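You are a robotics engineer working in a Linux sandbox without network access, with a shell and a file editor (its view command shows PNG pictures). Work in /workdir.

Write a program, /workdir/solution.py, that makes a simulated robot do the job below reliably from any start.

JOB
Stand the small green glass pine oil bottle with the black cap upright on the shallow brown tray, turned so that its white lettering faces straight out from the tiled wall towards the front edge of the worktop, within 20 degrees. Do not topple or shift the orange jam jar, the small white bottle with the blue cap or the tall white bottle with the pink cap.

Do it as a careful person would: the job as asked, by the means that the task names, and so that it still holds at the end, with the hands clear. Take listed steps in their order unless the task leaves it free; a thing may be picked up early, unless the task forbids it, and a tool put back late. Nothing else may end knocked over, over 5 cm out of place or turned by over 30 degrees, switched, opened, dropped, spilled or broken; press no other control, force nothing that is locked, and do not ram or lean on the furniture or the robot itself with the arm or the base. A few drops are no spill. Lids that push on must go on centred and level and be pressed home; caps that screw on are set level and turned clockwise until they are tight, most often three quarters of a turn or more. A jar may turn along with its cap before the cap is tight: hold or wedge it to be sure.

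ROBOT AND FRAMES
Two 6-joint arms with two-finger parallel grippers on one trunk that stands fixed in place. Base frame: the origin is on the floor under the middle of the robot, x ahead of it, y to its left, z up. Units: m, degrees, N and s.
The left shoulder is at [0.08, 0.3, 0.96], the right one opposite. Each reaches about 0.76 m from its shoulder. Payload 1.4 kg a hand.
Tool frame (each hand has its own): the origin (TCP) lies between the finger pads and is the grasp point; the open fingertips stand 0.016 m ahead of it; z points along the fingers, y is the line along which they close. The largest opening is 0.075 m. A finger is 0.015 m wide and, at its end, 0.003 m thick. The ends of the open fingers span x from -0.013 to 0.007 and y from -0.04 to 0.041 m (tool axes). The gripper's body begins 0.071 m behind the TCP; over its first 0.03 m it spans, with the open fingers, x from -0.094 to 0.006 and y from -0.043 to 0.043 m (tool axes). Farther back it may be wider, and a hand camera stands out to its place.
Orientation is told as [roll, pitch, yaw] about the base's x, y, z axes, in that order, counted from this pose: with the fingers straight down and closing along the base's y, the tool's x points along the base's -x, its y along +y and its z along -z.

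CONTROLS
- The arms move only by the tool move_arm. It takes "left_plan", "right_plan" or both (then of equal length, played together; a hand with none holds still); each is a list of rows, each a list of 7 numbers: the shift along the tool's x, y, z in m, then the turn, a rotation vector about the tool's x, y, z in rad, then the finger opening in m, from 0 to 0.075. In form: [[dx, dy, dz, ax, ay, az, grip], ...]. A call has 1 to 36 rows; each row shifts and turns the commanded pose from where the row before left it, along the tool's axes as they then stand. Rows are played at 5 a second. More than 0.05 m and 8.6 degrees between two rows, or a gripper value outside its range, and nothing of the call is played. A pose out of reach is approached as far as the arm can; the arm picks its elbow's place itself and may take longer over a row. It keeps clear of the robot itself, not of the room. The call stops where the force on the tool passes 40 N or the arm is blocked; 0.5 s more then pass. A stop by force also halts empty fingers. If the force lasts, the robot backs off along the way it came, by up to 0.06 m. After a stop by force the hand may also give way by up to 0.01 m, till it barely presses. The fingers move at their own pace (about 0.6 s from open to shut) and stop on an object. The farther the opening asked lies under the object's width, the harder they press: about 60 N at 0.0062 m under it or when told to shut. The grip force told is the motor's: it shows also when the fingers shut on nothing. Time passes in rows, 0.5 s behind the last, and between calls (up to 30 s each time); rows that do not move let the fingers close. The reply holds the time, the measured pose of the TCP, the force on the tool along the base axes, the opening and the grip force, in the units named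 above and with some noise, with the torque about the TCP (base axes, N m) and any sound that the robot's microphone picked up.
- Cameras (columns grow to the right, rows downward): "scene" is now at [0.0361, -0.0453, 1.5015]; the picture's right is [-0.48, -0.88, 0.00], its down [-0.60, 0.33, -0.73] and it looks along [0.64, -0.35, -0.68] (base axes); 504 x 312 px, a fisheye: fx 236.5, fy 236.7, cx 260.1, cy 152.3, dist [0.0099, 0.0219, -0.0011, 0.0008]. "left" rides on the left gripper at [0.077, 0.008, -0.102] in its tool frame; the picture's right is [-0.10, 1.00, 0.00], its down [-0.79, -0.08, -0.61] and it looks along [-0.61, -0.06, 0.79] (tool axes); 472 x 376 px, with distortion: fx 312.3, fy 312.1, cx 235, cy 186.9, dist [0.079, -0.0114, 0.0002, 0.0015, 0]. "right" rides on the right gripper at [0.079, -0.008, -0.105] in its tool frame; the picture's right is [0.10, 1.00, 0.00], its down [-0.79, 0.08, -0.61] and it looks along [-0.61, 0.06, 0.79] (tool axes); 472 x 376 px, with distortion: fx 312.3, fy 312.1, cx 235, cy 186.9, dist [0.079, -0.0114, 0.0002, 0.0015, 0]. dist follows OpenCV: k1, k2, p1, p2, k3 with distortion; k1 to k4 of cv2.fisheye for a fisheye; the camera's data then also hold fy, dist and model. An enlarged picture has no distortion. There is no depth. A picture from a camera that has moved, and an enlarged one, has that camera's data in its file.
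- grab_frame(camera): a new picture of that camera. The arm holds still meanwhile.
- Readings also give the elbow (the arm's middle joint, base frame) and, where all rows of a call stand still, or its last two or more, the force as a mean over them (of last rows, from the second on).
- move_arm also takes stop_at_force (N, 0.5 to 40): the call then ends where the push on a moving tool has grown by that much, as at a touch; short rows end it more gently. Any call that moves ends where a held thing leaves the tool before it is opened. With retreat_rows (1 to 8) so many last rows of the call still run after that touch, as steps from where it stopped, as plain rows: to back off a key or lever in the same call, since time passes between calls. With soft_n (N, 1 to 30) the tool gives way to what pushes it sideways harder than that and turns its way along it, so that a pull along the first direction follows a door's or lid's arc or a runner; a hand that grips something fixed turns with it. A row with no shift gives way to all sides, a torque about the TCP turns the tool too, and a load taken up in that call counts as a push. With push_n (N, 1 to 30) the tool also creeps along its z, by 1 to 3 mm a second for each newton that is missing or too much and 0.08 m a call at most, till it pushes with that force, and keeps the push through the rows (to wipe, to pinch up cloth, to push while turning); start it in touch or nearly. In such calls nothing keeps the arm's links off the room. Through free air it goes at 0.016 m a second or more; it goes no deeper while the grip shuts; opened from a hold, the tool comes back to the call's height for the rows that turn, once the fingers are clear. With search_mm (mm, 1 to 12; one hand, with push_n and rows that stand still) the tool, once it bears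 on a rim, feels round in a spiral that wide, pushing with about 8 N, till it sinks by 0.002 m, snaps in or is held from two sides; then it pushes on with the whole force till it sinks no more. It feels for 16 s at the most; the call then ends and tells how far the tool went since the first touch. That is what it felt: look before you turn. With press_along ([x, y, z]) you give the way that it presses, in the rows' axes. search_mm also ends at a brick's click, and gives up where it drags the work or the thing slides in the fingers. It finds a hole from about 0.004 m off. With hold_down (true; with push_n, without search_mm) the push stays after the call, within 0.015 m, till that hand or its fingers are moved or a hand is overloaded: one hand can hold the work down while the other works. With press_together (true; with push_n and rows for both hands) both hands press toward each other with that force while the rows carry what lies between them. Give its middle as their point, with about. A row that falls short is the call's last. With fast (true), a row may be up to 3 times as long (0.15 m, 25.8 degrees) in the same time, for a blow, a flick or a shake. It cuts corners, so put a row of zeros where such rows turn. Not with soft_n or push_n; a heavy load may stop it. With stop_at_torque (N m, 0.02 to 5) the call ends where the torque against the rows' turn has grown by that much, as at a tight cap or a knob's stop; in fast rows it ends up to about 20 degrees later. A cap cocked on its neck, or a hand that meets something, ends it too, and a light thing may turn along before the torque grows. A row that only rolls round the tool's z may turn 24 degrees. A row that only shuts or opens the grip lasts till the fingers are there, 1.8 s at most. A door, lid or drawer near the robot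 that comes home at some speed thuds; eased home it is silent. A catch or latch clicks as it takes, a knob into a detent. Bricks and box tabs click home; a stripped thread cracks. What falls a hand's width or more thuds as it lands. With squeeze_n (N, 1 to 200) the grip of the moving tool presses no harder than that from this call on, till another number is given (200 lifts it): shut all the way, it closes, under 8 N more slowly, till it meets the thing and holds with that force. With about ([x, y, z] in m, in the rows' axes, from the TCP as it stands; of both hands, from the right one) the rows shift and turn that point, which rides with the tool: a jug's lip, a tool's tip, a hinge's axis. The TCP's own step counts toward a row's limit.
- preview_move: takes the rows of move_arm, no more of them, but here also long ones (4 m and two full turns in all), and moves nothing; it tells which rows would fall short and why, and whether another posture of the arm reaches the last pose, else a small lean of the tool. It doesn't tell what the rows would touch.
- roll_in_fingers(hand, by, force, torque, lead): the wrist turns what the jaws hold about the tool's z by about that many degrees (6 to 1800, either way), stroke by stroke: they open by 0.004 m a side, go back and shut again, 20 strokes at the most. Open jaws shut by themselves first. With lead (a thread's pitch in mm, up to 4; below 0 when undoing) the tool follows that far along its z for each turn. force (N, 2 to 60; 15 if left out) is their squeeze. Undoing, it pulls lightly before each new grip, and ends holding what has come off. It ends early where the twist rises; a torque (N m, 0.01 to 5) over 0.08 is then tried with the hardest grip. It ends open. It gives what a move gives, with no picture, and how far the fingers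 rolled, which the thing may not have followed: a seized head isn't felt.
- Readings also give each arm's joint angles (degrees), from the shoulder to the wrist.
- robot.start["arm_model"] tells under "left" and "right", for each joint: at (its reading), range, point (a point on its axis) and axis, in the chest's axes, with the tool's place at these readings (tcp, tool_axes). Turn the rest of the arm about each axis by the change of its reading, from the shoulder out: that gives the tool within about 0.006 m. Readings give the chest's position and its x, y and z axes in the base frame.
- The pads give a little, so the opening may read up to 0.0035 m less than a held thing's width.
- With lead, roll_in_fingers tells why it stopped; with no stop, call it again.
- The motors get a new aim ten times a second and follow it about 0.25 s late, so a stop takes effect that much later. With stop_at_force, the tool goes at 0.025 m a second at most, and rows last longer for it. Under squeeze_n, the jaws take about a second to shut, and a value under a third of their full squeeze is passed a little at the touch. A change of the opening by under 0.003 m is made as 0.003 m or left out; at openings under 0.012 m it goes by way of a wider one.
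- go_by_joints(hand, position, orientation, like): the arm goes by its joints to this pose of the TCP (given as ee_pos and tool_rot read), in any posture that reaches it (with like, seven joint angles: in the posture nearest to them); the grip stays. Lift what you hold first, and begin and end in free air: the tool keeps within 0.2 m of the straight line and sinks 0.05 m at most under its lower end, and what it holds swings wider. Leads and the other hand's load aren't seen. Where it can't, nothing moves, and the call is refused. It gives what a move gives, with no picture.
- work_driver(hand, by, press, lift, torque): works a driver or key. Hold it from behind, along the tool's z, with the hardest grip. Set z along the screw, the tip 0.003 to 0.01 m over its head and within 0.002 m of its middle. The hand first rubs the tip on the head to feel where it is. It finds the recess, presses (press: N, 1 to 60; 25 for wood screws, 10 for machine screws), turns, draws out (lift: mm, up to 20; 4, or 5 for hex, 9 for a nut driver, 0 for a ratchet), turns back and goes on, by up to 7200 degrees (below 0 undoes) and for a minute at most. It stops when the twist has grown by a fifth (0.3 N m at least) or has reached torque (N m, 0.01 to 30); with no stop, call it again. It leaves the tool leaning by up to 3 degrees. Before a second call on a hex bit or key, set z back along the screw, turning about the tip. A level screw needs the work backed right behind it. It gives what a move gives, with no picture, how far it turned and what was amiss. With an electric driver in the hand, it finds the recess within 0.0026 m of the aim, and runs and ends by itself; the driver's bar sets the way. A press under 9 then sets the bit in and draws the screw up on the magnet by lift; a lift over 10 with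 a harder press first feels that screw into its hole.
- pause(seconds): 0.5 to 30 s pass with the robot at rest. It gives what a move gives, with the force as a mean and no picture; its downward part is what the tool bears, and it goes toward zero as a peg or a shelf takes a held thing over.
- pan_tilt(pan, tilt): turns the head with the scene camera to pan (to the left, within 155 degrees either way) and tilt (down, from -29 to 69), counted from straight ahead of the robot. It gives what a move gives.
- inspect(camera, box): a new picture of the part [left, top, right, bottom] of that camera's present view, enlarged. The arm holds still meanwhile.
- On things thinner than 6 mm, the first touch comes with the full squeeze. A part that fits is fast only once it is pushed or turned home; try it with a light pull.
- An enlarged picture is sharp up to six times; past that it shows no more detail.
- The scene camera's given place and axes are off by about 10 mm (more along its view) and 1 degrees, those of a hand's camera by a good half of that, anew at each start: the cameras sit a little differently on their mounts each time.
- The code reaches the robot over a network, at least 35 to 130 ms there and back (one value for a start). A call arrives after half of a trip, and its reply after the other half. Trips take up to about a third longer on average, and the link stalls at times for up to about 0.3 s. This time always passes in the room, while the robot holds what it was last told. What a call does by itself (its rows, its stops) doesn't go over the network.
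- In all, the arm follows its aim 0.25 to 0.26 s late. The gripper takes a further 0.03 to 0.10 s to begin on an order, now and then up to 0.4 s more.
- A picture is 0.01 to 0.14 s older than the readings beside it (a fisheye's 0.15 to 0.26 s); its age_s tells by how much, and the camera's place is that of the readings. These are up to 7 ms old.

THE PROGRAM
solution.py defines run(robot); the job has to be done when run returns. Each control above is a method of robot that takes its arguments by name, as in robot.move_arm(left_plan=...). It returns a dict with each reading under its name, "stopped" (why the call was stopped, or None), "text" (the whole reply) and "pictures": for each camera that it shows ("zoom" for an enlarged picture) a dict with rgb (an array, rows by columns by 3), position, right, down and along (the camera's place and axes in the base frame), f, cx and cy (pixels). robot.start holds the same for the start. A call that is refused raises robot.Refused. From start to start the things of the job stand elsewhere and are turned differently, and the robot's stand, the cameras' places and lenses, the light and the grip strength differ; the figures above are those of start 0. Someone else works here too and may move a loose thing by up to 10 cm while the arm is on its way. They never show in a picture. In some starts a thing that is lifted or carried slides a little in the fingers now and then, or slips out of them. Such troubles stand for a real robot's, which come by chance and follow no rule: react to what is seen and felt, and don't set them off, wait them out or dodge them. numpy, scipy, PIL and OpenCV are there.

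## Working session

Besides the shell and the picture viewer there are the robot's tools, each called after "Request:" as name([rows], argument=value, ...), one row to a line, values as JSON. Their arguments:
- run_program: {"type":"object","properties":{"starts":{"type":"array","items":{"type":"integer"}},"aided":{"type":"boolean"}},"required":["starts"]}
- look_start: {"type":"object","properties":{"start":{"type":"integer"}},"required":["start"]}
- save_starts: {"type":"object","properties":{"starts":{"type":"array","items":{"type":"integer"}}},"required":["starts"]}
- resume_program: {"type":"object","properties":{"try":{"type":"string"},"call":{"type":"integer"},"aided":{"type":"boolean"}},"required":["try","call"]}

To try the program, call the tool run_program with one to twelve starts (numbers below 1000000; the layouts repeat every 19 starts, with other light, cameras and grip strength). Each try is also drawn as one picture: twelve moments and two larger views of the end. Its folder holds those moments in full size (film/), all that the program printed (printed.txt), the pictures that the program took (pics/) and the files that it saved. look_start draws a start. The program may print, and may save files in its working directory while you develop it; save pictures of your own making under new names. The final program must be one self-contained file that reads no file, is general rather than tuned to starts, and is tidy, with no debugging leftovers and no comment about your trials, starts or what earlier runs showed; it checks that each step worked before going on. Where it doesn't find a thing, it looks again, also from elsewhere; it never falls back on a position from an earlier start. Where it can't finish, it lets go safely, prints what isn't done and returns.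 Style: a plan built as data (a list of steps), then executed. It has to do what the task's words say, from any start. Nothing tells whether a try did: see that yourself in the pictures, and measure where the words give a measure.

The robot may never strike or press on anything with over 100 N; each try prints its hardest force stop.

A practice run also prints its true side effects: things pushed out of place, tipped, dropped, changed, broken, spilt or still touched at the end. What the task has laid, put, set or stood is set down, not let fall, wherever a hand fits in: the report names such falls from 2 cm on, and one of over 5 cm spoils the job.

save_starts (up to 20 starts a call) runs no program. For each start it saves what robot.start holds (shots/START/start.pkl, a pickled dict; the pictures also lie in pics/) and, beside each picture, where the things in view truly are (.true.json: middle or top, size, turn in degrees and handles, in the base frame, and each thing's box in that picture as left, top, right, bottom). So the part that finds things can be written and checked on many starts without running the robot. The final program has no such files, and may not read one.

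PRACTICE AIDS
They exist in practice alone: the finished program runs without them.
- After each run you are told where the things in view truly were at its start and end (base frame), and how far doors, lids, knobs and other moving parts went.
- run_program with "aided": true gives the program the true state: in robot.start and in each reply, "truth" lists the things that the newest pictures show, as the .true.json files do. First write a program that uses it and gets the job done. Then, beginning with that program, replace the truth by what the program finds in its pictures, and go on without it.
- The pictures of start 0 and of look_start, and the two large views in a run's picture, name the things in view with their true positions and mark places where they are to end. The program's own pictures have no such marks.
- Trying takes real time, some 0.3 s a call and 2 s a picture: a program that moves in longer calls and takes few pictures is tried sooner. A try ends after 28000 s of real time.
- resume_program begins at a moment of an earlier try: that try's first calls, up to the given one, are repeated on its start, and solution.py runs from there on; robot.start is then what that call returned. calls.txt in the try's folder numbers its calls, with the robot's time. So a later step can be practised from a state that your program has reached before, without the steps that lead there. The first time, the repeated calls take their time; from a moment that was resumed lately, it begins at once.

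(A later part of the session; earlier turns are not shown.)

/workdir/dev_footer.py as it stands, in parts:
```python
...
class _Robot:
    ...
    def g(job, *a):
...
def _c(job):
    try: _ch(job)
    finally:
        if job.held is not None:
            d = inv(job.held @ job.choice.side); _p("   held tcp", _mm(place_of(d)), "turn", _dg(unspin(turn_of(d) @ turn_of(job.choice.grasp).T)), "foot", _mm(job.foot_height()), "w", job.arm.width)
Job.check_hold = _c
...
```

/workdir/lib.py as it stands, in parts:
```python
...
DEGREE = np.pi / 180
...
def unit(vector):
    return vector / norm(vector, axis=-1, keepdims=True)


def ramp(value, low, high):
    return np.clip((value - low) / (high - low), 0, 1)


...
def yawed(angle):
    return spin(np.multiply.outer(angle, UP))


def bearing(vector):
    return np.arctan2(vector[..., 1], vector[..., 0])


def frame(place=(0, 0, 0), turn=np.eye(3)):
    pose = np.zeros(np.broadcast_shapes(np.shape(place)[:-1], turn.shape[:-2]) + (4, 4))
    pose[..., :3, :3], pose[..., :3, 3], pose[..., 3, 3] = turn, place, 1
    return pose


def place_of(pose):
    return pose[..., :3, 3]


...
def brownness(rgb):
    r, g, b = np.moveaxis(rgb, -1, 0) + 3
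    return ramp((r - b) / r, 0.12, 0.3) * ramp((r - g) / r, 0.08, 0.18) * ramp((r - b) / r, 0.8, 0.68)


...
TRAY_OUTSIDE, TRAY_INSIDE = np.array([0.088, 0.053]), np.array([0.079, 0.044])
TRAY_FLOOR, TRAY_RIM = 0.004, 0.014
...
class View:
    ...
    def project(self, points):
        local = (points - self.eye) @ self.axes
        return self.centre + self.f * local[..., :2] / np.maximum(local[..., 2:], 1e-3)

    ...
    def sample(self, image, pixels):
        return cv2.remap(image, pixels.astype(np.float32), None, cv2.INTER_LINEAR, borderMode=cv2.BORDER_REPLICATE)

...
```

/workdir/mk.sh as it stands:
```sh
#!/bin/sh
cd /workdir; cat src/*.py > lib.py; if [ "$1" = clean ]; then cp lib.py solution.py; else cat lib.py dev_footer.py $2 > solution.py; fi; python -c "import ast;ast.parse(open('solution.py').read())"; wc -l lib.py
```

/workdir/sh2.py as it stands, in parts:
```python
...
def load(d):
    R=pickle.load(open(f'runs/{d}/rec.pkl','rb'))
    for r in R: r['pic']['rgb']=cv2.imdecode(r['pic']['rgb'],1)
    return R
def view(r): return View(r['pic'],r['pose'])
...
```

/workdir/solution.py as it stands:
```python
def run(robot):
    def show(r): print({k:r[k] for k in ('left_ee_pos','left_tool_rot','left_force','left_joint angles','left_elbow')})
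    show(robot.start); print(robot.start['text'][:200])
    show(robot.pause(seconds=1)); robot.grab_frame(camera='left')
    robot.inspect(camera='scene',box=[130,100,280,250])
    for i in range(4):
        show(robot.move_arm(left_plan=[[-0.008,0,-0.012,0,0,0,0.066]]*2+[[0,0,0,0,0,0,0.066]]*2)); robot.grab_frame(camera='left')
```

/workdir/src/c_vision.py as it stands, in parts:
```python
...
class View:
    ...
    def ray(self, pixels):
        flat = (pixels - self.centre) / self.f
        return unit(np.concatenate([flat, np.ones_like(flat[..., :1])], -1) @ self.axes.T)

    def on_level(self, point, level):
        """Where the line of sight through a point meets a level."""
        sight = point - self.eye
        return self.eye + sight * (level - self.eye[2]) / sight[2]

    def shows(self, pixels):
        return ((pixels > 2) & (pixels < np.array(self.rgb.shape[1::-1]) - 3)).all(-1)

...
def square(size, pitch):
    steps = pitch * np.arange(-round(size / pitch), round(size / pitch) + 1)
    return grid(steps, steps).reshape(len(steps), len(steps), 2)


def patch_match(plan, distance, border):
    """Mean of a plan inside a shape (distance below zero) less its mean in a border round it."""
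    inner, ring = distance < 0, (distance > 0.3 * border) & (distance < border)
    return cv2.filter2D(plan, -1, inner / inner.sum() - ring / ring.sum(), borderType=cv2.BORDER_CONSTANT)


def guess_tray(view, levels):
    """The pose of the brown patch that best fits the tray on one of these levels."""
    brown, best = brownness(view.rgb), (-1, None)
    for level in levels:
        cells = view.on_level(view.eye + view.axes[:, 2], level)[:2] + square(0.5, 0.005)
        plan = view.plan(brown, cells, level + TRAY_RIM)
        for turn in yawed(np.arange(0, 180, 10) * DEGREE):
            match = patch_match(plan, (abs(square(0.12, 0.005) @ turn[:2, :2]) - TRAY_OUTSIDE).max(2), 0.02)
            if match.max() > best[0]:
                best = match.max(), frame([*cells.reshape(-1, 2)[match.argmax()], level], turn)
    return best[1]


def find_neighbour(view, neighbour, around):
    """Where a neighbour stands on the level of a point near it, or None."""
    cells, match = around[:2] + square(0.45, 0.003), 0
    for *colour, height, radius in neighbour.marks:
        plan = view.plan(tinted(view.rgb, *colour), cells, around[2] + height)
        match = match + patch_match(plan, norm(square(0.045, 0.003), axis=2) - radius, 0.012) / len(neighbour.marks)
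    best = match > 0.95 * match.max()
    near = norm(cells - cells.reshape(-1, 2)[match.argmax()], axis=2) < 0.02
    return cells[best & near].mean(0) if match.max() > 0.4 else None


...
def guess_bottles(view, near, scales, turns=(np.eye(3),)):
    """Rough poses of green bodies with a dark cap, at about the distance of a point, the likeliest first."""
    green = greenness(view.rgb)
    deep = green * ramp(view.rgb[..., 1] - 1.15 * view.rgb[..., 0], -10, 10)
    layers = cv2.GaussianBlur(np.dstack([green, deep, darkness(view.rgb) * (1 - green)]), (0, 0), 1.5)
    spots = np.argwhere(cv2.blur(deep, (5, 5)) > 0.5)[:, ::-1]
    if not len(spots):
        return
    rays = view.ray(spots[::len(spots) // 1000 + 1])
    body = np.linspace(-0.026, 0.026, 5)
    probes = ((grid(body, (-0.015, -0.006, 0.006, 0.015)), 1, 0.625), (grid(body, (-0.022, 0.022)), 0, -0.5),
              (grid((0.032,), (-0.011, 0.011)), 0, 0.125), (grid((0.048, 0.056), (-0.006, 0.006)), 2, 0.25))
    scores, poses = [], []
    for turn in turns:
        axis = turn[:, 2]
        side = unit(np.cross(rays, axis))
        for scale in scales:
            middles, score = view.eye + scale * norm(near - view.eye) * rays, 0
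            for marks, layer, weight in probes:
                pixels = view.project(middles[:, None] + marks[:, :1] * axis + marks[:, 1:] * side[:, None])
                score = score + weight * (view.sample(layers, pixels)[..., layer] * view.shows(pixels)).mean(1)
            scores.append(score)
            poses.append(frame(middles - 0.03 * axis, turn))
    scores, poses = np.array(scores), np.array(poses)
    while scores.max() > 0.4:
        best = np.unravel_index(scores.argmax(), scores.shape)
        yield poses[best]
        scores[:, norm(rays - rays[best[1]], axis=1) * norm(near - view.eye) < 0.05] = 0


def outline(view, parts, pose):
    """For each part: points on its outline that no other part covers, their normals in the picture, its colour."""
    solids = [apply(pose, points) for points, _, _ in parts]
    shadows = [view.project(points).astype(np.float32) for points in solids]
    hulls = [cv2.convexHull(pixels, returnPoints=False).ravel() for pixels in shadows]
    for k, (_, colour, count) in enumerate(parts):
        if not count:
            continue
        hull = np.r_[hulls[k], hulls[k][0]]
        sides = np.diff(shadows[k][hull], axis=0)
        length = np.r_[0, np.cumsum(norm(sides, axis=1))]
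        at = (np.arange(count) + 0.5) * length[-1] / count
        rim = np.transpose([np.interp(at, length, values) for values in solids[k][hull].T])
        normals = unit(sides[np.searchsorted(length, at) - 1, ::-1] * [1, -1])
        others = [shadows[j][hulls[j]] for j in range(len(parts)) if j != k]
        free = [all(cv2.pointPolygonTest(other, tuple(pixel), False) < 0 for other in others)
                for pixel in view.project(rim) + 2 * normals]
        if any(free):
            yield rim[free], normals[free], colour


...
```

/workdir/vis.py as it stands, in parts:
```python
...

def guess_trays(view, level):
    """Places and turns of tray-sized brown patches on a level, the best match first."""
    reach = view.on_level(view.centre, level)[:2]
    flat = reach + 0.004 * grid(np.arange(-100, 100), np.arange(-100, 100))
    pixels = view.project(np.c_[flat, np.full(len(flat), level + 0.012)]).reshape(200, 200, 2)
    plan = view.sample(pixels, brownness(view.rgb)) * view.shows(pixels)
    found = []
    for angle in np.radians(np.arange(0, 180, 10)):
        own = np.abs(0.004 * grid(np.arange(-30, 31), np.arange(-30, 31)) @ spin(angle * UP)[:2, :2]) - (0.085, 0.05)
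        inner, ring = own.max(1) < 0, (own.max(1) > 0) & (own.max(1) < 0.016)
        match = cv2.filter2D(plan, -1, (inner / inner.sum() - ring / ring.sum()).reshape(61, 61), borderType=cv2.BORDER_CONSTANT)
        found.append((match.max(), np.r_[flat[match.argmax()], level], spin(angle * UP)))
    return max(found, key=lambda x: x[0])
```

View /workdir/my/z.png

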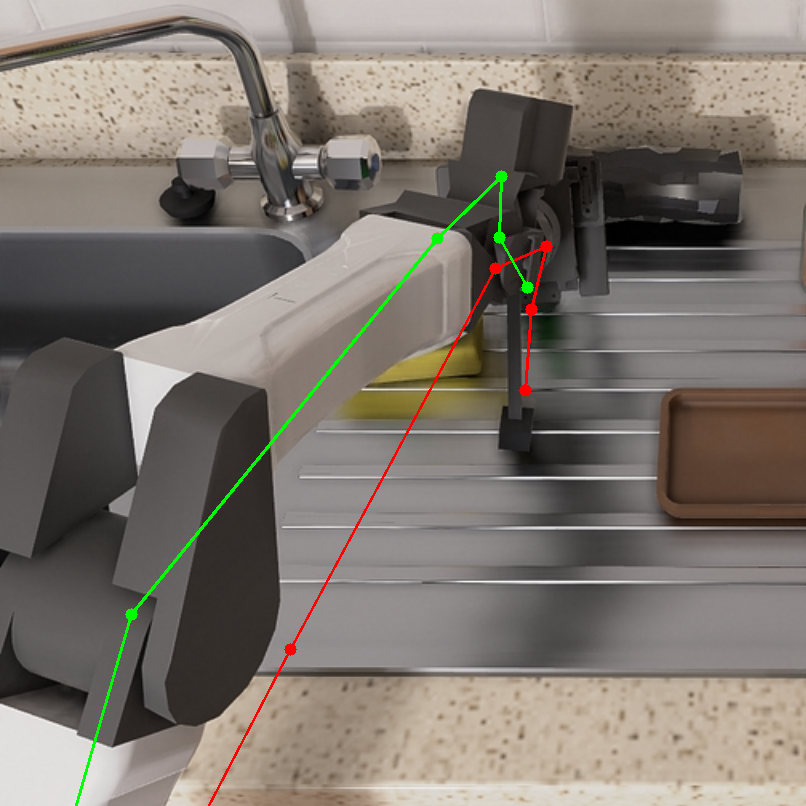

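```bash
cd /workdir && for d in runs/010_start{1,5,8,9,14,16,17}; do echo $d $(grep -m1 choice $d/log.txt | cut -c11-60); grep "held tcp" $d/log.txt | sed 's/   held tcp //; s/ w 0.0/ w/' | tr '\n' '|' | cut -c1-420; echo; sed -n '/== set the bottle/,/== let go/p' $d/log.txt | grep mv | sed -E 's/.*mv \[[0-9]+, -?[0-9]+, ([0-9]+)\].* B \[([0-9]+), (-?[0-9]+), ([0-9]+)\] yaw ([-0-9.]+) tilt ([0-9]+).*/\1:\4,\6/' | tr '\n' ' '; echo; done; grep -h "fit None" runs/010_start{1,5,8,9,14,16,17}/log.txt | wc -l
```

```text
runs/010_start1 7.2 left tilt 50.0 head 22.0 -29.0 goal [498, 2, 9
[1, 0, 30] turn [0.6, 0.7, -0.2] foot -1 w363|[-1, 1, 29] turn [0.6, 0.7, -0.2] foot 34 w363|[-1, 1, 31] turn [0.6, 0.7, -0.2] foot 25 w362|[0, 1, 31] turn [0.6, 0.7, -0.2] foot 35 w362|[0, 0, 31] turn [0.6, 0.7, -0.2] foot 33 w362|[0, 0, 31] turn [0.6, 0.7, -0.2] foot 29 w362|[-1, 0, 31] turn [0.6, 0.7, -0.2] foot 13 w362|

959:971,1 954:966,1 952:964,1 950:963,1 951:963,1 
runs/010_start5 7.8 left tilt 55.0 head 5.0 -45.5 goal [522, -21,
[2, 1, 38] turn [0.0, 0.1, -0.4] foot -1 w354|[2, 1, 37] turn [0.0, 0.1, -0.4] foot 33 w354|[5, 1, 37] turn [0.0, 0.1, -0.4] foot 34 w354|[1, 0, 38] turn [0.0, 0.1, -0.4] foot 33 w354|[1, 0, 37] turn [0.0, 0.1, -0.4] foot 30 w354|[1, 1, 38] turn [0.0, 0.1, -0.4] foot 30 w354|[2, 1, 37] turn [0.0, 0.1, -0.4] foot 13 w354|

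959:974,1 956:971,1 950:964,1 948:963,2 948:963,2 948:963,3 
runs/010_start8 9.7 left tilt 55.0 head -5.0 -55.5 goal [501, -16,
[4, 0, 36] turn [-0.1, 0.2, -0.3] foot 0 w357|[2, 0, 36] turn [-0.1, 0.2, -0.3] foot 37 w357|[4, 1, 36] turn [-0.1, 0.2, -0.3] foot 31 w357|[2, 0, 36] turn [-0.1, 0.2, -0.3] foot 37 w357|[3, 0, 36] turn [-0.1, 0.2, -0.3] foot 36 w357|[3, -1, 36] turn [-0.1, 0.2, -0.3] foot 32 w357|[3, -1, 36] turn [-0.1, 0.2, -0.3] foot 29 w357|[4, 0, 36] turn [-0.1, 0.2, -0.3] foot 17 w357|

974:974,1 971:972,1 966:966,1 963:963,1 963:963,1 963:963,2 
runs/010_start9 8.2 left tilt 55.0 head 2.0 -49.5 goal [534, -16,
[4, 1, 38] turn [0.0, 0.6, -0.6] foot -2 w354|[3, 1, 38] turn [0.0, 0.6, -0.6] foot 42 w354|[1, 0, 38] turn [0.0, 0.6, -0.6] foot 37 w354|[2, 0, 38] turn [0.0, 0.6, -0.6] foot 39 w354|[2, -1, 38] turn [0.0, 0.6, -0.6] foot 30 w354|[3, 0, 38] turn [0.0, 0.6, -0.6] foot 35 w354|[2, 0, 38] turn [0.0, 0.6, -0.6] foot 15 w354|

960:975,1 958:972,1 953:967,1 948:963,1 948:963,1 948:963,2 
runs/010_start14 7.8 left tilt 55.0 head 5.0 -45.5 goal [516, -21,
[5, 0, 38] turn [0.4, 0.5, -0.3] foot -1 w354|[3, 0, 38] turn [0.4, 0.5, -0.3] foot 31 w354|[4, 1, 38] turn [0.4, 0.5, -0.3] foot 24 w354|[3, 0, 39] turn [0.4, 0.5, -0.3] foot 32 w354|[2, 0, 38] turn [0.4, 0.5, -0.3] foot 30 w354|[2, 0, 38] turn [0.4, 0.5, -0.3] foot 31 w354|[2, 0, 38] turn [0.4, 0.5, -0.3] foot 16 w354|

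975:976,1 975:976,1 971:972,1 967:968,1 962:963,1 962:963,1 962:963,2 
runs/010_start16 7.7 left tilt 55.0 head 5.0 -46.0 goal [519, -17,
[4, 1, 38] turn [-0.1, 0.4, -0.1] foot -1 w353|[3, 1, 37] turn [-0.1, 0.4, -0.1] foot 38 w353|[4, 1, 40] turn [-0.1, 0.4, -0.1] foot 34 w353|[4, 0, 42] turn [-0.1, 0.4, -0.1] foot 37 w353|[3, 1, 42] turn [-0.1, 0.4, -0.1] foot 31 w353|[3, 1, 42] turn [-0.1, 0.4, -0.1] foot 28 w353|[3, 1, 42] turn [-0.1, 0.4, -0.1] foot 15 w353|

959:976,3 956:972,3 953:969,3 948:965,3 946:963,3 947:963,4 946:963,5 
runs/010_start17 3.8 left tilt 55.0 head 5.0 -45.0 goal [531, -12,
[8, 0, 36] turn [0.0, 0.7, -0.1] foot 0 w353|[6, 1, 35] turn [0.0, 0.7, -0.1] foot 36 w353|[5, 1, 36] turn [0.0, 0.7, -0.1] foot 37 w353|[5, 1, 35] turn [0.0, 0.7, -0.1] foot 36 w353|[5, 1, 35] turn [0.0, 0.7, -0.1] foot 29 w353|[5, 1, 35] turn [0.0, 0.7, -0.1] foot 16 w353|

975:977,0 970:972,0 967:969,0 963:965,0 961:963,0 960:963,1 961:963,2 
0
```

```bash
cd /workdir && cat > t14.py <<'EOF'
from sh2 import *
import glob
# colours of tray, jar, cabinet relative to picture greys
for d in sorted(glob.glob('runs/010_start*')):
    R=load(d[5:]); r=R[0]; v=view(r); 
    import re
    t=eval(re.search(r'tray (\[.*?\])',open(d+'/log.txt').read())[1]); off=np.array(t)/1000-[.52,-.04,.914]
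    jar=np.array(r['truth']['preserve jar']['centre'])
    o=[]
    for p in ([.52,0,.918],[.5,-.03,.918],jar+[-.035,0,-.02],jar+[-.06,0,-.052],[.38,0,.75],[.38,-.2,.75],[.44,-.03,.914]):
        c=v.sample(v.rgb,v.project(np.array([[p]])+off))[0,0]; o.append(f"{c[0]:.0f} {c[1]/c[0]:.2f} {c[2]/c[0]:.2f}")
    print(d[-7:],*o,np.median(v.rgb).round(),sep=' | ')
EOF
python t14.py; grep -h "facing" runs/010*/log.txt | awk '{print $5,$7}' | tr '\n' ';'
```

```text
_start1 | 121 0.78 0.63 | 113 0.77 0.64 | 237 1.04 1.07 | 155 0.82 0.73 | 232 1.01 0.97 | 203 0.94 0.86 | 162 1.00 1.06 | 196.0
start11 | 92 0.76 0.60 | 88 0.76 0.60 | 198 1.02 1.02 | 111 0.73 0.56 | 163 0.95 0.86 | 168 0.94 0.83 | 122 1.00 1.03 | 150.0
start14 | 81 0.76 0.60 | 78 0.74 0.56 | 152 0.61 0.10 | 68 0.72 0.54 | 167 0.97 0.90 | 152 0.95 0.86 | 112 1.00 1.02 | 137.0
start16 | 88 0.76 0.60 | 84 0.76 0.59 | 155 1.03 1.08 | 106 0.84 0.76 | 180 0.96 0.90 | 160 0.94 0.84 | 119 1.00 1.02 | 146.0
start17 | 116 0.77 0.63 | 111 0.77 0.63 | 205 0.64 0.19 | 133 0.68 0.45 | 220 0.98 0.94 | 211 0.95 0.88 | 153 1.01 1.04 | 188.0
_start5 | 91 0.77 0.61 | 87 0.77 0.62 | 116 0.62 0.24 | 89 0.57 0.19 | 180 0.96 0.90 | 166 0.95 0.86 | 118 1.00 1.03 | 146.0
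_start8 | 98 0.77 0.61 | 92 0.77 0.60 | 178 0.62 0.19 | 114 0.64 0.37 | 193 0.97 0.91 | 165 0.92 0.82 | 130 0.99 1.01 | 158.0
_start9 | 96 0.76 0.59 | 93 0.76 0.59 | 163 0.62 0.20 | 110 0.63 0.33 | 173 0.96 0.89 | 176 0.95 0.86 | 124 0.98 1.02 | 152.0
91.1 181.0;91.1 181.0;89.8 180.0;89.8 180.0;89.8 180.0;89.8 180.0;89.8 180.0;89.8 180.0;89.8 180.0;89.3 179.5;89.4 179.5;89.2 179.0;89.2 179.0;89.3 179.0;89.2 179.0;89.3 179.0;89.7 180.0;89.7 180.0;89.7 180.0;89.7 180.0;89.7 180.0;89.7 180.0;89.7 180.0;89.5 179.5;89.5 179.5;89.6 179.5;89.6 179.5;89.6 179.5;89.6 179.5;89.6 179.5;89.6 179.5;89.6 179.5;90.8 180.5;90.7 180.5;90.7 180.5;90.7 180.5;90.7 180.5;90.7 180.5;90.7 180.5;
```

```bash
cd /workdir && python - <<'EOF'
s=open('src/c_vision.py').read()
old=s[s.index('def guess_tray('):s.index('def find_neighbour')]
new='''def guess_trays(view, levels):
    """Rough poses of dull brown patches of the tray's shape on these levels, the likeliest first."""
    red, blue = view.rgb[..., 0] + 1, view.rgb[..., 2]
    brown = brownness(view.rgb) * ramp(blue / red, 0.42, 0.52) * ramp(red / np.percentile(red, 70), 0.95, 0.75)
    turns, scores, poses = yawed(np.arange(0, 180, 10) * DEGREE), [], []
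    shapes = [(abs(square(0.12, 0.005) @ turn[:2, :2]) - TRAY_OUTSIDE).max(2) for turn in turns]
    for level in levels:
        cells = view.on_level(view.middle(), level)[:2] + square(0.5, 0.005)
        plan = view.plan(brown, cells, level + TRAY_RIM)
        matches = np.array([patch_match(plan, shape, 0.02) for shape in shapes])
        match = matches.max(0)
        peaks = (match > 0.25) & (match == cv2.dilate(match, np.ones((21, 21))))
        scores += list(match[peaks])
        poses += list(frame(np.c_[cells[peaks], np.full(peaks.sum(), level)], turns[matches.argmax(0)[peaks]]))
    return distinct(view, poses, scores, 0.1)


'''
s=s.replace(old,new)
s=s.replace('''def guess_trays(''','''def distinct(view, poses, scores, apart):
    """The poses by falling score, without those that lie near the line of sight to a better one."""
    kept = []
    for index in np.argsort(scores)[::-1]:
        sight = place_of(poses[index]) - view.eye
        if all(norm(np.cross(sight, unit(place_of(other) - view.eye))) > apart for other in kept):
            kept.append(poses[index])
    return kept


def guess_trays(''')
old=s[s.index('    scores, poses = np.array(scores), np.array(poses)'):s.index('def outline(')]
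s=s.replace(old,'''    scores, poses = np.array(scores), np.array(poses)
    best = scores.argmax(0)[scores.max(0) > 0.4], np.flatnonzero(scores.max(0) > 0.4)
    return distinct(view, poses[best], scores[best], 0.05)


''').replace('''    if not len(spots):
        return
''','''    if not len(spots):
        return []
''')
s=s.replace('''    def on_level(self''','''    def middle(self):
        """A point that shows in the middle of the picture."""
        return self.eye + self.ray(np.array(self.rgb.shape[1::-1]) / 2)

    def on_level(self''')
open('src/c_vision.py','w').write(s)
EOF
./mk.sh; cat > t15.py <<'EOF'
from sh2 import *
import glob,re,time
for d in sorted(glob.glob('runs/010_start*')):
    R=load(d[5:]); seen=set(); o=[]
    t=np.array(eval(re.search(r'tray (\[.*?\])',open(d+'/log.txt').read())[1]))/1000
    for k,r in enumerate(R):
        if r['cam']=='scene' and r['pic']['f']<470:
            key=(*np.round(r['pose'][:3,2],1),r['truth']['pine oil bottle']['centre'][0]<.6)
            if key in seen: continue
            seen.add(key); v=view(r); t0=time.time(); G=guess_trays(v,np.arange(.7,1.15,.04))
            o.append(f"{k}:"+' '.join(f"{norm(v.on_level(place_of(g),t[2])-t)*1000:.0f}/{(g[2,3]-t[2])*1000:.0f}" for g in G[:3])+('' if v.shows(v.project(t)) else ' (out)'))
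        if r['step']=='sight the tray' and len([x for x in o if 'H' in x])<3:
            v=view(r); G=guess_trays(v,t[2]+np.array([-.03,0,.03]))
            o.append(f"H{k}:"+' '.join(f"{norm(v.on_level(place_of(g),t[2])-t)*1000:.0f}/{np.degrees(bearing(g[:3,0])):.0f}" for g in G[:3]))
    print(d[-7:],*o,round(time.time()-t0,1),sep=' | ')
EOF
python t15.py
```

```text
1025 lib.py
_start1 | 0:9/-13 351/-13 | H5:24/90 | 17:9/-13 351/-13 | 0.5
start11 | 0:9/-13 349/27 | H5:62/40 | H6:79/10 | H7:76/70 | 14:3/27 84/-173 724/-93 | 15:13/-13 506/-133 | 0.4
start14 | 0:4/19 | H5:42/90 | 17:11/-21 | 19:11/19 72/-221 | H23: | H24: | 30:23/-181 502/-141 | 32:6/-21 | 0.4
start16 | 0:7/-2 | H5:67/100 | 17:7/-2 | 19:15/-2 82/-202 | 0.4
start17 | 0:6/17 363/17 | H5:16/90 | 16:9/-23 355/-23 | 18:17/17 | 20:38/-223 454/-223 | 22:13/-23 | 24:71/217 | 0.4
_start5 | 0:7/-7 361/33 | H5:37/100 | 17:11/-7 361/33 | 0.4
_start8 | 0:8/-21 | H5:23/90 | 18:8/-21 | 20:14/19 68/-221 | 22:13/-141 498/-141 | 24:4/-21 | 26:59/219 | 0.4
_start9 | 0:8/-5 365/35 | H5:28/90 | 17:7/-5 100/-165 369/35 | 19:15/-5 | 21:32/-165 507/-165 | H25: | H26: | 0.7
```

```bash
cd /workdir && ls && cat mk.sh && cat dev_footer.py && cat src/a_geometry.py src/b_things.py
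```

```text
base.py
dev_footer.py
dist.py
kin.py
lib.py
mk.sh
my
pics
runs
sh2.py
shots
show.py
solution.py
src
start0
t1.py
t10.py
t11.py
t12.py
t13.py
t14.py
t15.py
t2.py
t3.py
t4.py
t5.py
t6.py
t7.py
t8.py
t9.py
tab.py
v2.py
vis.py
x_stop.py
#!/bin/sh
cd /workdir; cat src/*.py > lib.py; if [ "$1" = clean ]; then cp lib.py solution.py; else cat lib.py dev_footer.py $2 > solution.py; fi; python -c "import ast;ast.parse(open('solution.py').read())"; wc -l lib.py


# ================= dev logging (not part of the final program)
import pickle as _pk, time as _tm, traceback as _tb
_log = open("log.txt", "w"); _rec = []; _S = dict(truth={}, clock=0, step="", n=0)
def _p(*a): print(*a, file=_log, flush=True)
def _mm(v): return (np.asarray(v) * 1000).round().astype(int).tolist()
def _dg(v): return np.degrees(v).round(1).tolist()
class _Robot:
    def __init__(s, r): s.r = r; s.start = r.start; s.Refused = r.Refused
    def __getattr__(s, n):
        def f(**k):
            rep = getattr(s.r, n)(**k); _S["n"] += 1
            _S["clock"] = rep.get("clock", _S["clock"])
            for t in rep.get("truth", []): _S["truth"][t["name"]] = t
            if n == "inspect": _S["pic"] = rep["pictures"]["zoom"]
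            if rep.get("stopped") or "out of reach" in rep["text"]: _p("   !!", rep.get("stopped"), rep["text"][:80].replace("\n", " "))
            if n == "move_arm":
                _S["last"] = rep
                _S["snd"] = [l for l in rep["text"].split("\n") if "sound" in l.lower() or "heard" in l.lower()]
                if _S["snd"]: _p("   sound", _S["snd"])
            return rep
        return f
def _bt():
    t = _S["truth"].get("pine oil bottle")
    return "" if not t else f"B {_mm(t['centre'])} yaw {t['yaw']} tilt {t['tilt']}"
_move = Arm.move
def _m(s, goal, *a, **k):
    try: _move(s, goal, *a, **k)
    finally:
        d = difference(s.tool, goal)
        _p(f"   #{_S['n']} t{_S['clock']} mv", _mm(place_of(s.tool)), "err", _mm(d[:3]), _dg(d[3:]), "sag", _dg(s.sag), "w", s.width, _bt(), "q", np.degrees(s.joints).round().astype(int).tolist(), "aim", _mm(place_of(s.aim)), "read", _mm(place_of(s.read)), "F", _S["last"][s.hand + "_force"], *([] if abs(np.delete(_S["last"][s.hand + "_joint angles"], 2) - np.degrees(s.joints)).max() < 1 else ["JOINTS DIFFER", _S["last"][s.hand + "_joint angles"]]))
Arm.move = _m
_learn = Arm.learn
def _l(s, known, fit):
    d = difference(known, fit.pose); r = _learn(s, known, fit)
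    _p("   learn", _mm(d[:3]), _dg(d[3:]), "left", None if r is None else (_mm(difference(known, r)[:3]), _dg(difference(known, r)[3:])), "dq", _dg(s.errors[:6]), _mm(s.errors[6:9]), "q", round(fit.quality, 2))
    return r
Arm.learn = _l
_enl = Camera.enlarge
def _e(s, m, h):
    v = _enl(s, m, h); pic = dict(_S["pic"]); pic["rgb"] = cv2.imencode(".png", pic["rgb"])[1]
    v.rec = dict(step=_S["step"], cam=s.name, pic=pic, pose=frame(v.eye, v.axes), truth=dict(_S["truth"]), n=_S["n"], fits=[], tool=_S["job"].arm.tool if _S["job"].arm else None); _rec.append(v.rec)
    return v
Camera.enlarge = _e
_fb = fit_bottle
def fit_bottle(view, starts, *a, **k):
    starts = list(starts); t = _tm.time(); f = _fb(view, starts, *a, **k)
    view.rec["fits"].append((starts, a, f and tuple(f)))
    _p(f"   pic{len(_rec) - 1} fit", f and (_mm(place_of(f.pose)), "lean", _dg(f.pose[:2, 2]), "dir", _dg(bearing(f.pose[:3, 0])), round(float(f.quality), 2), round(float(f.lettering), 2)), round(_tm.time() - t, 1), _bt())
    return f
def _wrap(fn, name):
    def g(job, *a):
        _S["step"] = name; _S["job"] = job; t = _tm.time(); _p("==", name, a, f"#{_S['n']}")
        try: return fn(job, *a)
        except Trouble as e: _p("   TROUBLE", e); raise
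        finally:
            if name == "survey" and job.scene:
                sc = job.scene; _p("   tray", _mm(place_of(sc.tray)), _dg(bearing(sc.tray[:3, 0])), "facing", _dg(sc.facing), {k[:4]: _mm(v) for k, v in sc.neighbours.items()}, "bottle", _mm(place_of(sc.bottle.pose)), sc.faults())
            if "choose" in name and job.choice:
                c = job.choice; _p("   choice", round(float(c.cost), 1), c.arm.hand, "tilt", _dg(np.arccos(-c.grasp[2, 2])), "head", _dg(bearing(c.tool(job.bottle)[:3, 2])), _dg(bearing(c.tool(c.goal)[:3, 2])), "goal", _mm(place_of(c.goal)), _dg(bearing(c.goal[:3, 0])), "elbow", _dg(c.arm.readings_for(c.tool(job.bottle), MID_POSTURE)[2]), round(_tm.time() - t, 1))
            if "camera" in name: _p("   mount", _mm(place_of(job.arm.mount) - place_of(job.arm.told_mount)))
    return g
_ch = Job.check_hold
def _c(job):
    try: _ch(job)
    finally:
        if job.held is not None:
            d = inv(job.held @ job.choice.side); _p("   held tcp", _mm(place_of(d)), "turn", _dg(unspin(turn_of(d) @ turn_of(job.choice.grasp).T)), "foot", _mm(job.foot_height()), "w", job.arm.width)
Job.check_hold = _c
PLAN = [s._replace(action=_wrap(s.action, s.name)) for s in PLAN]
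Job.survey = _wrap(Job.survey, "survey"); Job.recover = _wrap(Job.recover, "recover")
_run = run
def run(robot):
    t = _tm.time()
    try: _run(_Robot(robot))
    except Exception: _p(_tb.format_exc()); raise
    finally: _p("END", _S["clock"], _S["n"], round(_tm.time() - t), _bt()); _pk.dump(_rec, open("rec.pkl", "wb"))
"""Stand the pine oil bottle upright on the tray with its lettering facing out from the wall.

The head camera finds the tray, the bottle and their neighbours. The hand camera then ties the
arm's readings to what the head saw, steers the grasp and watches the bottle while it is carried.
Poses are 4 x 4 matrices in the base frame; a bottle's origin is its foot, z its axis and x points
through the middle of its lettering.
"""
from typing import NamedTuple

import cv2
import numpy as np
from numpy.linalg import inv, norm
from scipy.spatial.transform import Rotation

UP = np.array([0.0, 0.0, 1.0])
DEGREE = np.pi / 180


class Trouble(Exception):
    """A step has not worked; the job starts over from a safe state."""


# ---------------------------------------------------------------- geometry

def unit(vector):
    return vector / norm(vector, axis=-1, keepdims=True)


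def ramp(value, low, high):
    return np.clip((value - low) / (high - low), 0, 1)


def wrap(angle):
    return (angle + np.pi) % (2 * np.pi) - np.pi


def grid(*axes):
    return np.stack(np.meshgrid(*axes, indexing="ij"), -1).reshape(-1, len(axes))


def spin(vector):
    vector = np.asarray(vector, float)
    return Rotation.from_rotvec(vector.reshape(-1, 3)).as_matrix().reshape(vector.shape + (3,))


def unspin(turn):
    return Rotation.from_matrix(turn.reshape(-1, 3, 3)).as_rotvec().reshape(turn.shape[:-1])


def yawed(angle):
    return spin(np.multiply.outer(angle, UP))


def bearing(vector):
    return np.arctan2(vector[..., 1], vector[..., 0])


def frame(place=(0, 0, 0), turn=np.eye(3)):
    pose = np.zeros(np.broadcast_shapes(np.shape(place)[:-1], turn.shape[:-2]) + (4, 4))
    pose[..., :3, :3], pose[..., :3, 3], pose[..., 3, 3] = turn, place, 1
    return pose


def place_of(pose):
    return pose[..., :3, 3]


def turn_of(pose):
    return pose[..., :3, :3]


def apply(pose, points):
    return points @ np.swapaxes(turn_of(pose), -1, -2) + place_of(pose)[..., None, :]


def difference(goal, pose):
    """Shift and rotation vector, in base axes, that take pose to goal."""
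    return np.concatenate([place_of(goal) - place_of(pose), unspin(turn_of(goal) @ np.swapaxes(turn_of(pose), -1, -2))], -1)


def moved(pose, change):
    return frame(place_of(pose) + change[..., :3], spin(change[..., 3:]) @ turn_of(pose))


def pointing(heading, tilt):
    """Tool axes for fingers that lean from straight down towards a heading and close level."""
    return yawed(heading) @ spin([0, -tilt, 0]) @ np.diag([-1.0, 1.0, -1.0])


def drawn_back(tool, back, up):
    """The tool pose moved level against its heading, and up."""
    return frame(place_of(tool) - back * unit(tool[..., :3, 2] * [1, 1, 0]) + up * UP, turn_of(tool))


def rings(*profile, core=(0, 0)):
    """Points on a solid given by (height, radius) pairs, round a rectangle with these half sides."""
    angles = (np.arange(48) + 0.5) * np.pi / 24
    ring = np.c_[np.cos(angles), np.sin(angles)]
    return np.vstack([np.c_[radius * ring + np.sign(ring) * core, np.full(48, height)] for height, radius in profile])


# ---------------------------------------------------------------- what the things look like

def greenness(rgb):
    r, g, b = np.moveaxis(rgb, -1, 0)
    return ramp(np.minimum(g - 0.75 * r - 0.25 * b, g - b) / (g + 10), 0.04, 0.2)


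def darkness(rgb):
    return ramp(rgb.max(-1), 140, 70)


def glassiness(rgb):
    return np.maximum(greenness(rgb), 0.7 * darkness(rgb))


def brownness(rgb):
    r, g, b = np.moveaxis(rgb, -1, 0) + 3
    return ramp((r - b) / r, 0.12, 0.3) * ramp((r - g) / r, 0.08, 0.18) * ramp((r - b) / r, 0.8, 0.68)


def tinted(rgb, hue, width, saturation):
    hsv = cv2.cvtColor(rgb / np.float32(255), cv2.COLOR_RGB2HSV)
    off = abs((hsv[..., 0] - hue + 180) % 360 - 180)
    return ramp(off, 1.6 * width, width) * ramp(hsv[..., 1], 0.65 * saturation, saturation)


class Neighbour(NamedTuple):
    marks: tuple     # coloured discs: hue, its width, least saturation, height, radius
    bulk: tuple      # upright cylinders that hold it: radius, height
    care: float      # how much it matters not to touch it


RADIUS = 0.0185
BOTTLE = (  # convex parts: points, colour, number of outline points
    (rings((0.0, 0.0165), (0.002, RADIUS), (0.059, RADIUS), (0.062, 0.0172), (0.0695, 0.009)), glassiness, 90),
    (rings((0.069, 0.0105), (0.075, 0.0105)), darkness, 0),
    (rings((0.0745, 0.0104), (0.0915, 0.0104), (0.093, 0.0089)), darkness, 36))
WORDS = (  # the lettering: lower and upper height, left and right end in degrees
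    (0.0528, 0.0577, -51, 51),
    (0.0362, 0.0436, -50, 7), (0.0362, 0.0436, 14, 50),
    (0.0207, 0.0263, -25, -3), (0.0207, 0.0263, 3, 25))
TRAY = ((rings((0.0005, 0.012), (0.009, 0.016), (0.013, 0.016), (0.014, 0.015), core=(0.072, 0.0368)), brownness, 160),)
TRAY_OUTSIDE, TRAY_INSIDE = np.array([0.088, 0.053]), np.array([0.079, 0.044])
TRAY_FLOOR, TRAY_RIM = 0.004, 0.014
NEIGHBOURS = {
    "jam jar": Neighbour(((44, 6, 0.45, 0.098, 0.030), (30, 6, 0.5, 0.045, 0.030)), ((0.037, 0.106),), 40),
    "blue-capped bottle": Neighbour(((218, 15, 0.4, 0.086, 0.012), (218, 15, 0.4, 0.036, 0.015)), ((0.023, 0.105),), 40),
    "pink-capped bottle": Neighbour(((337, 16, 0.22, 0.172, 0.016),), ((0.036, 0.19),), 40),
    "pile of sponges": Neighbour(((98, 9, 0.3, 0.079, 0.025),), ((0.064, 0.06), (0.043, 0.095)), 4),
}
```

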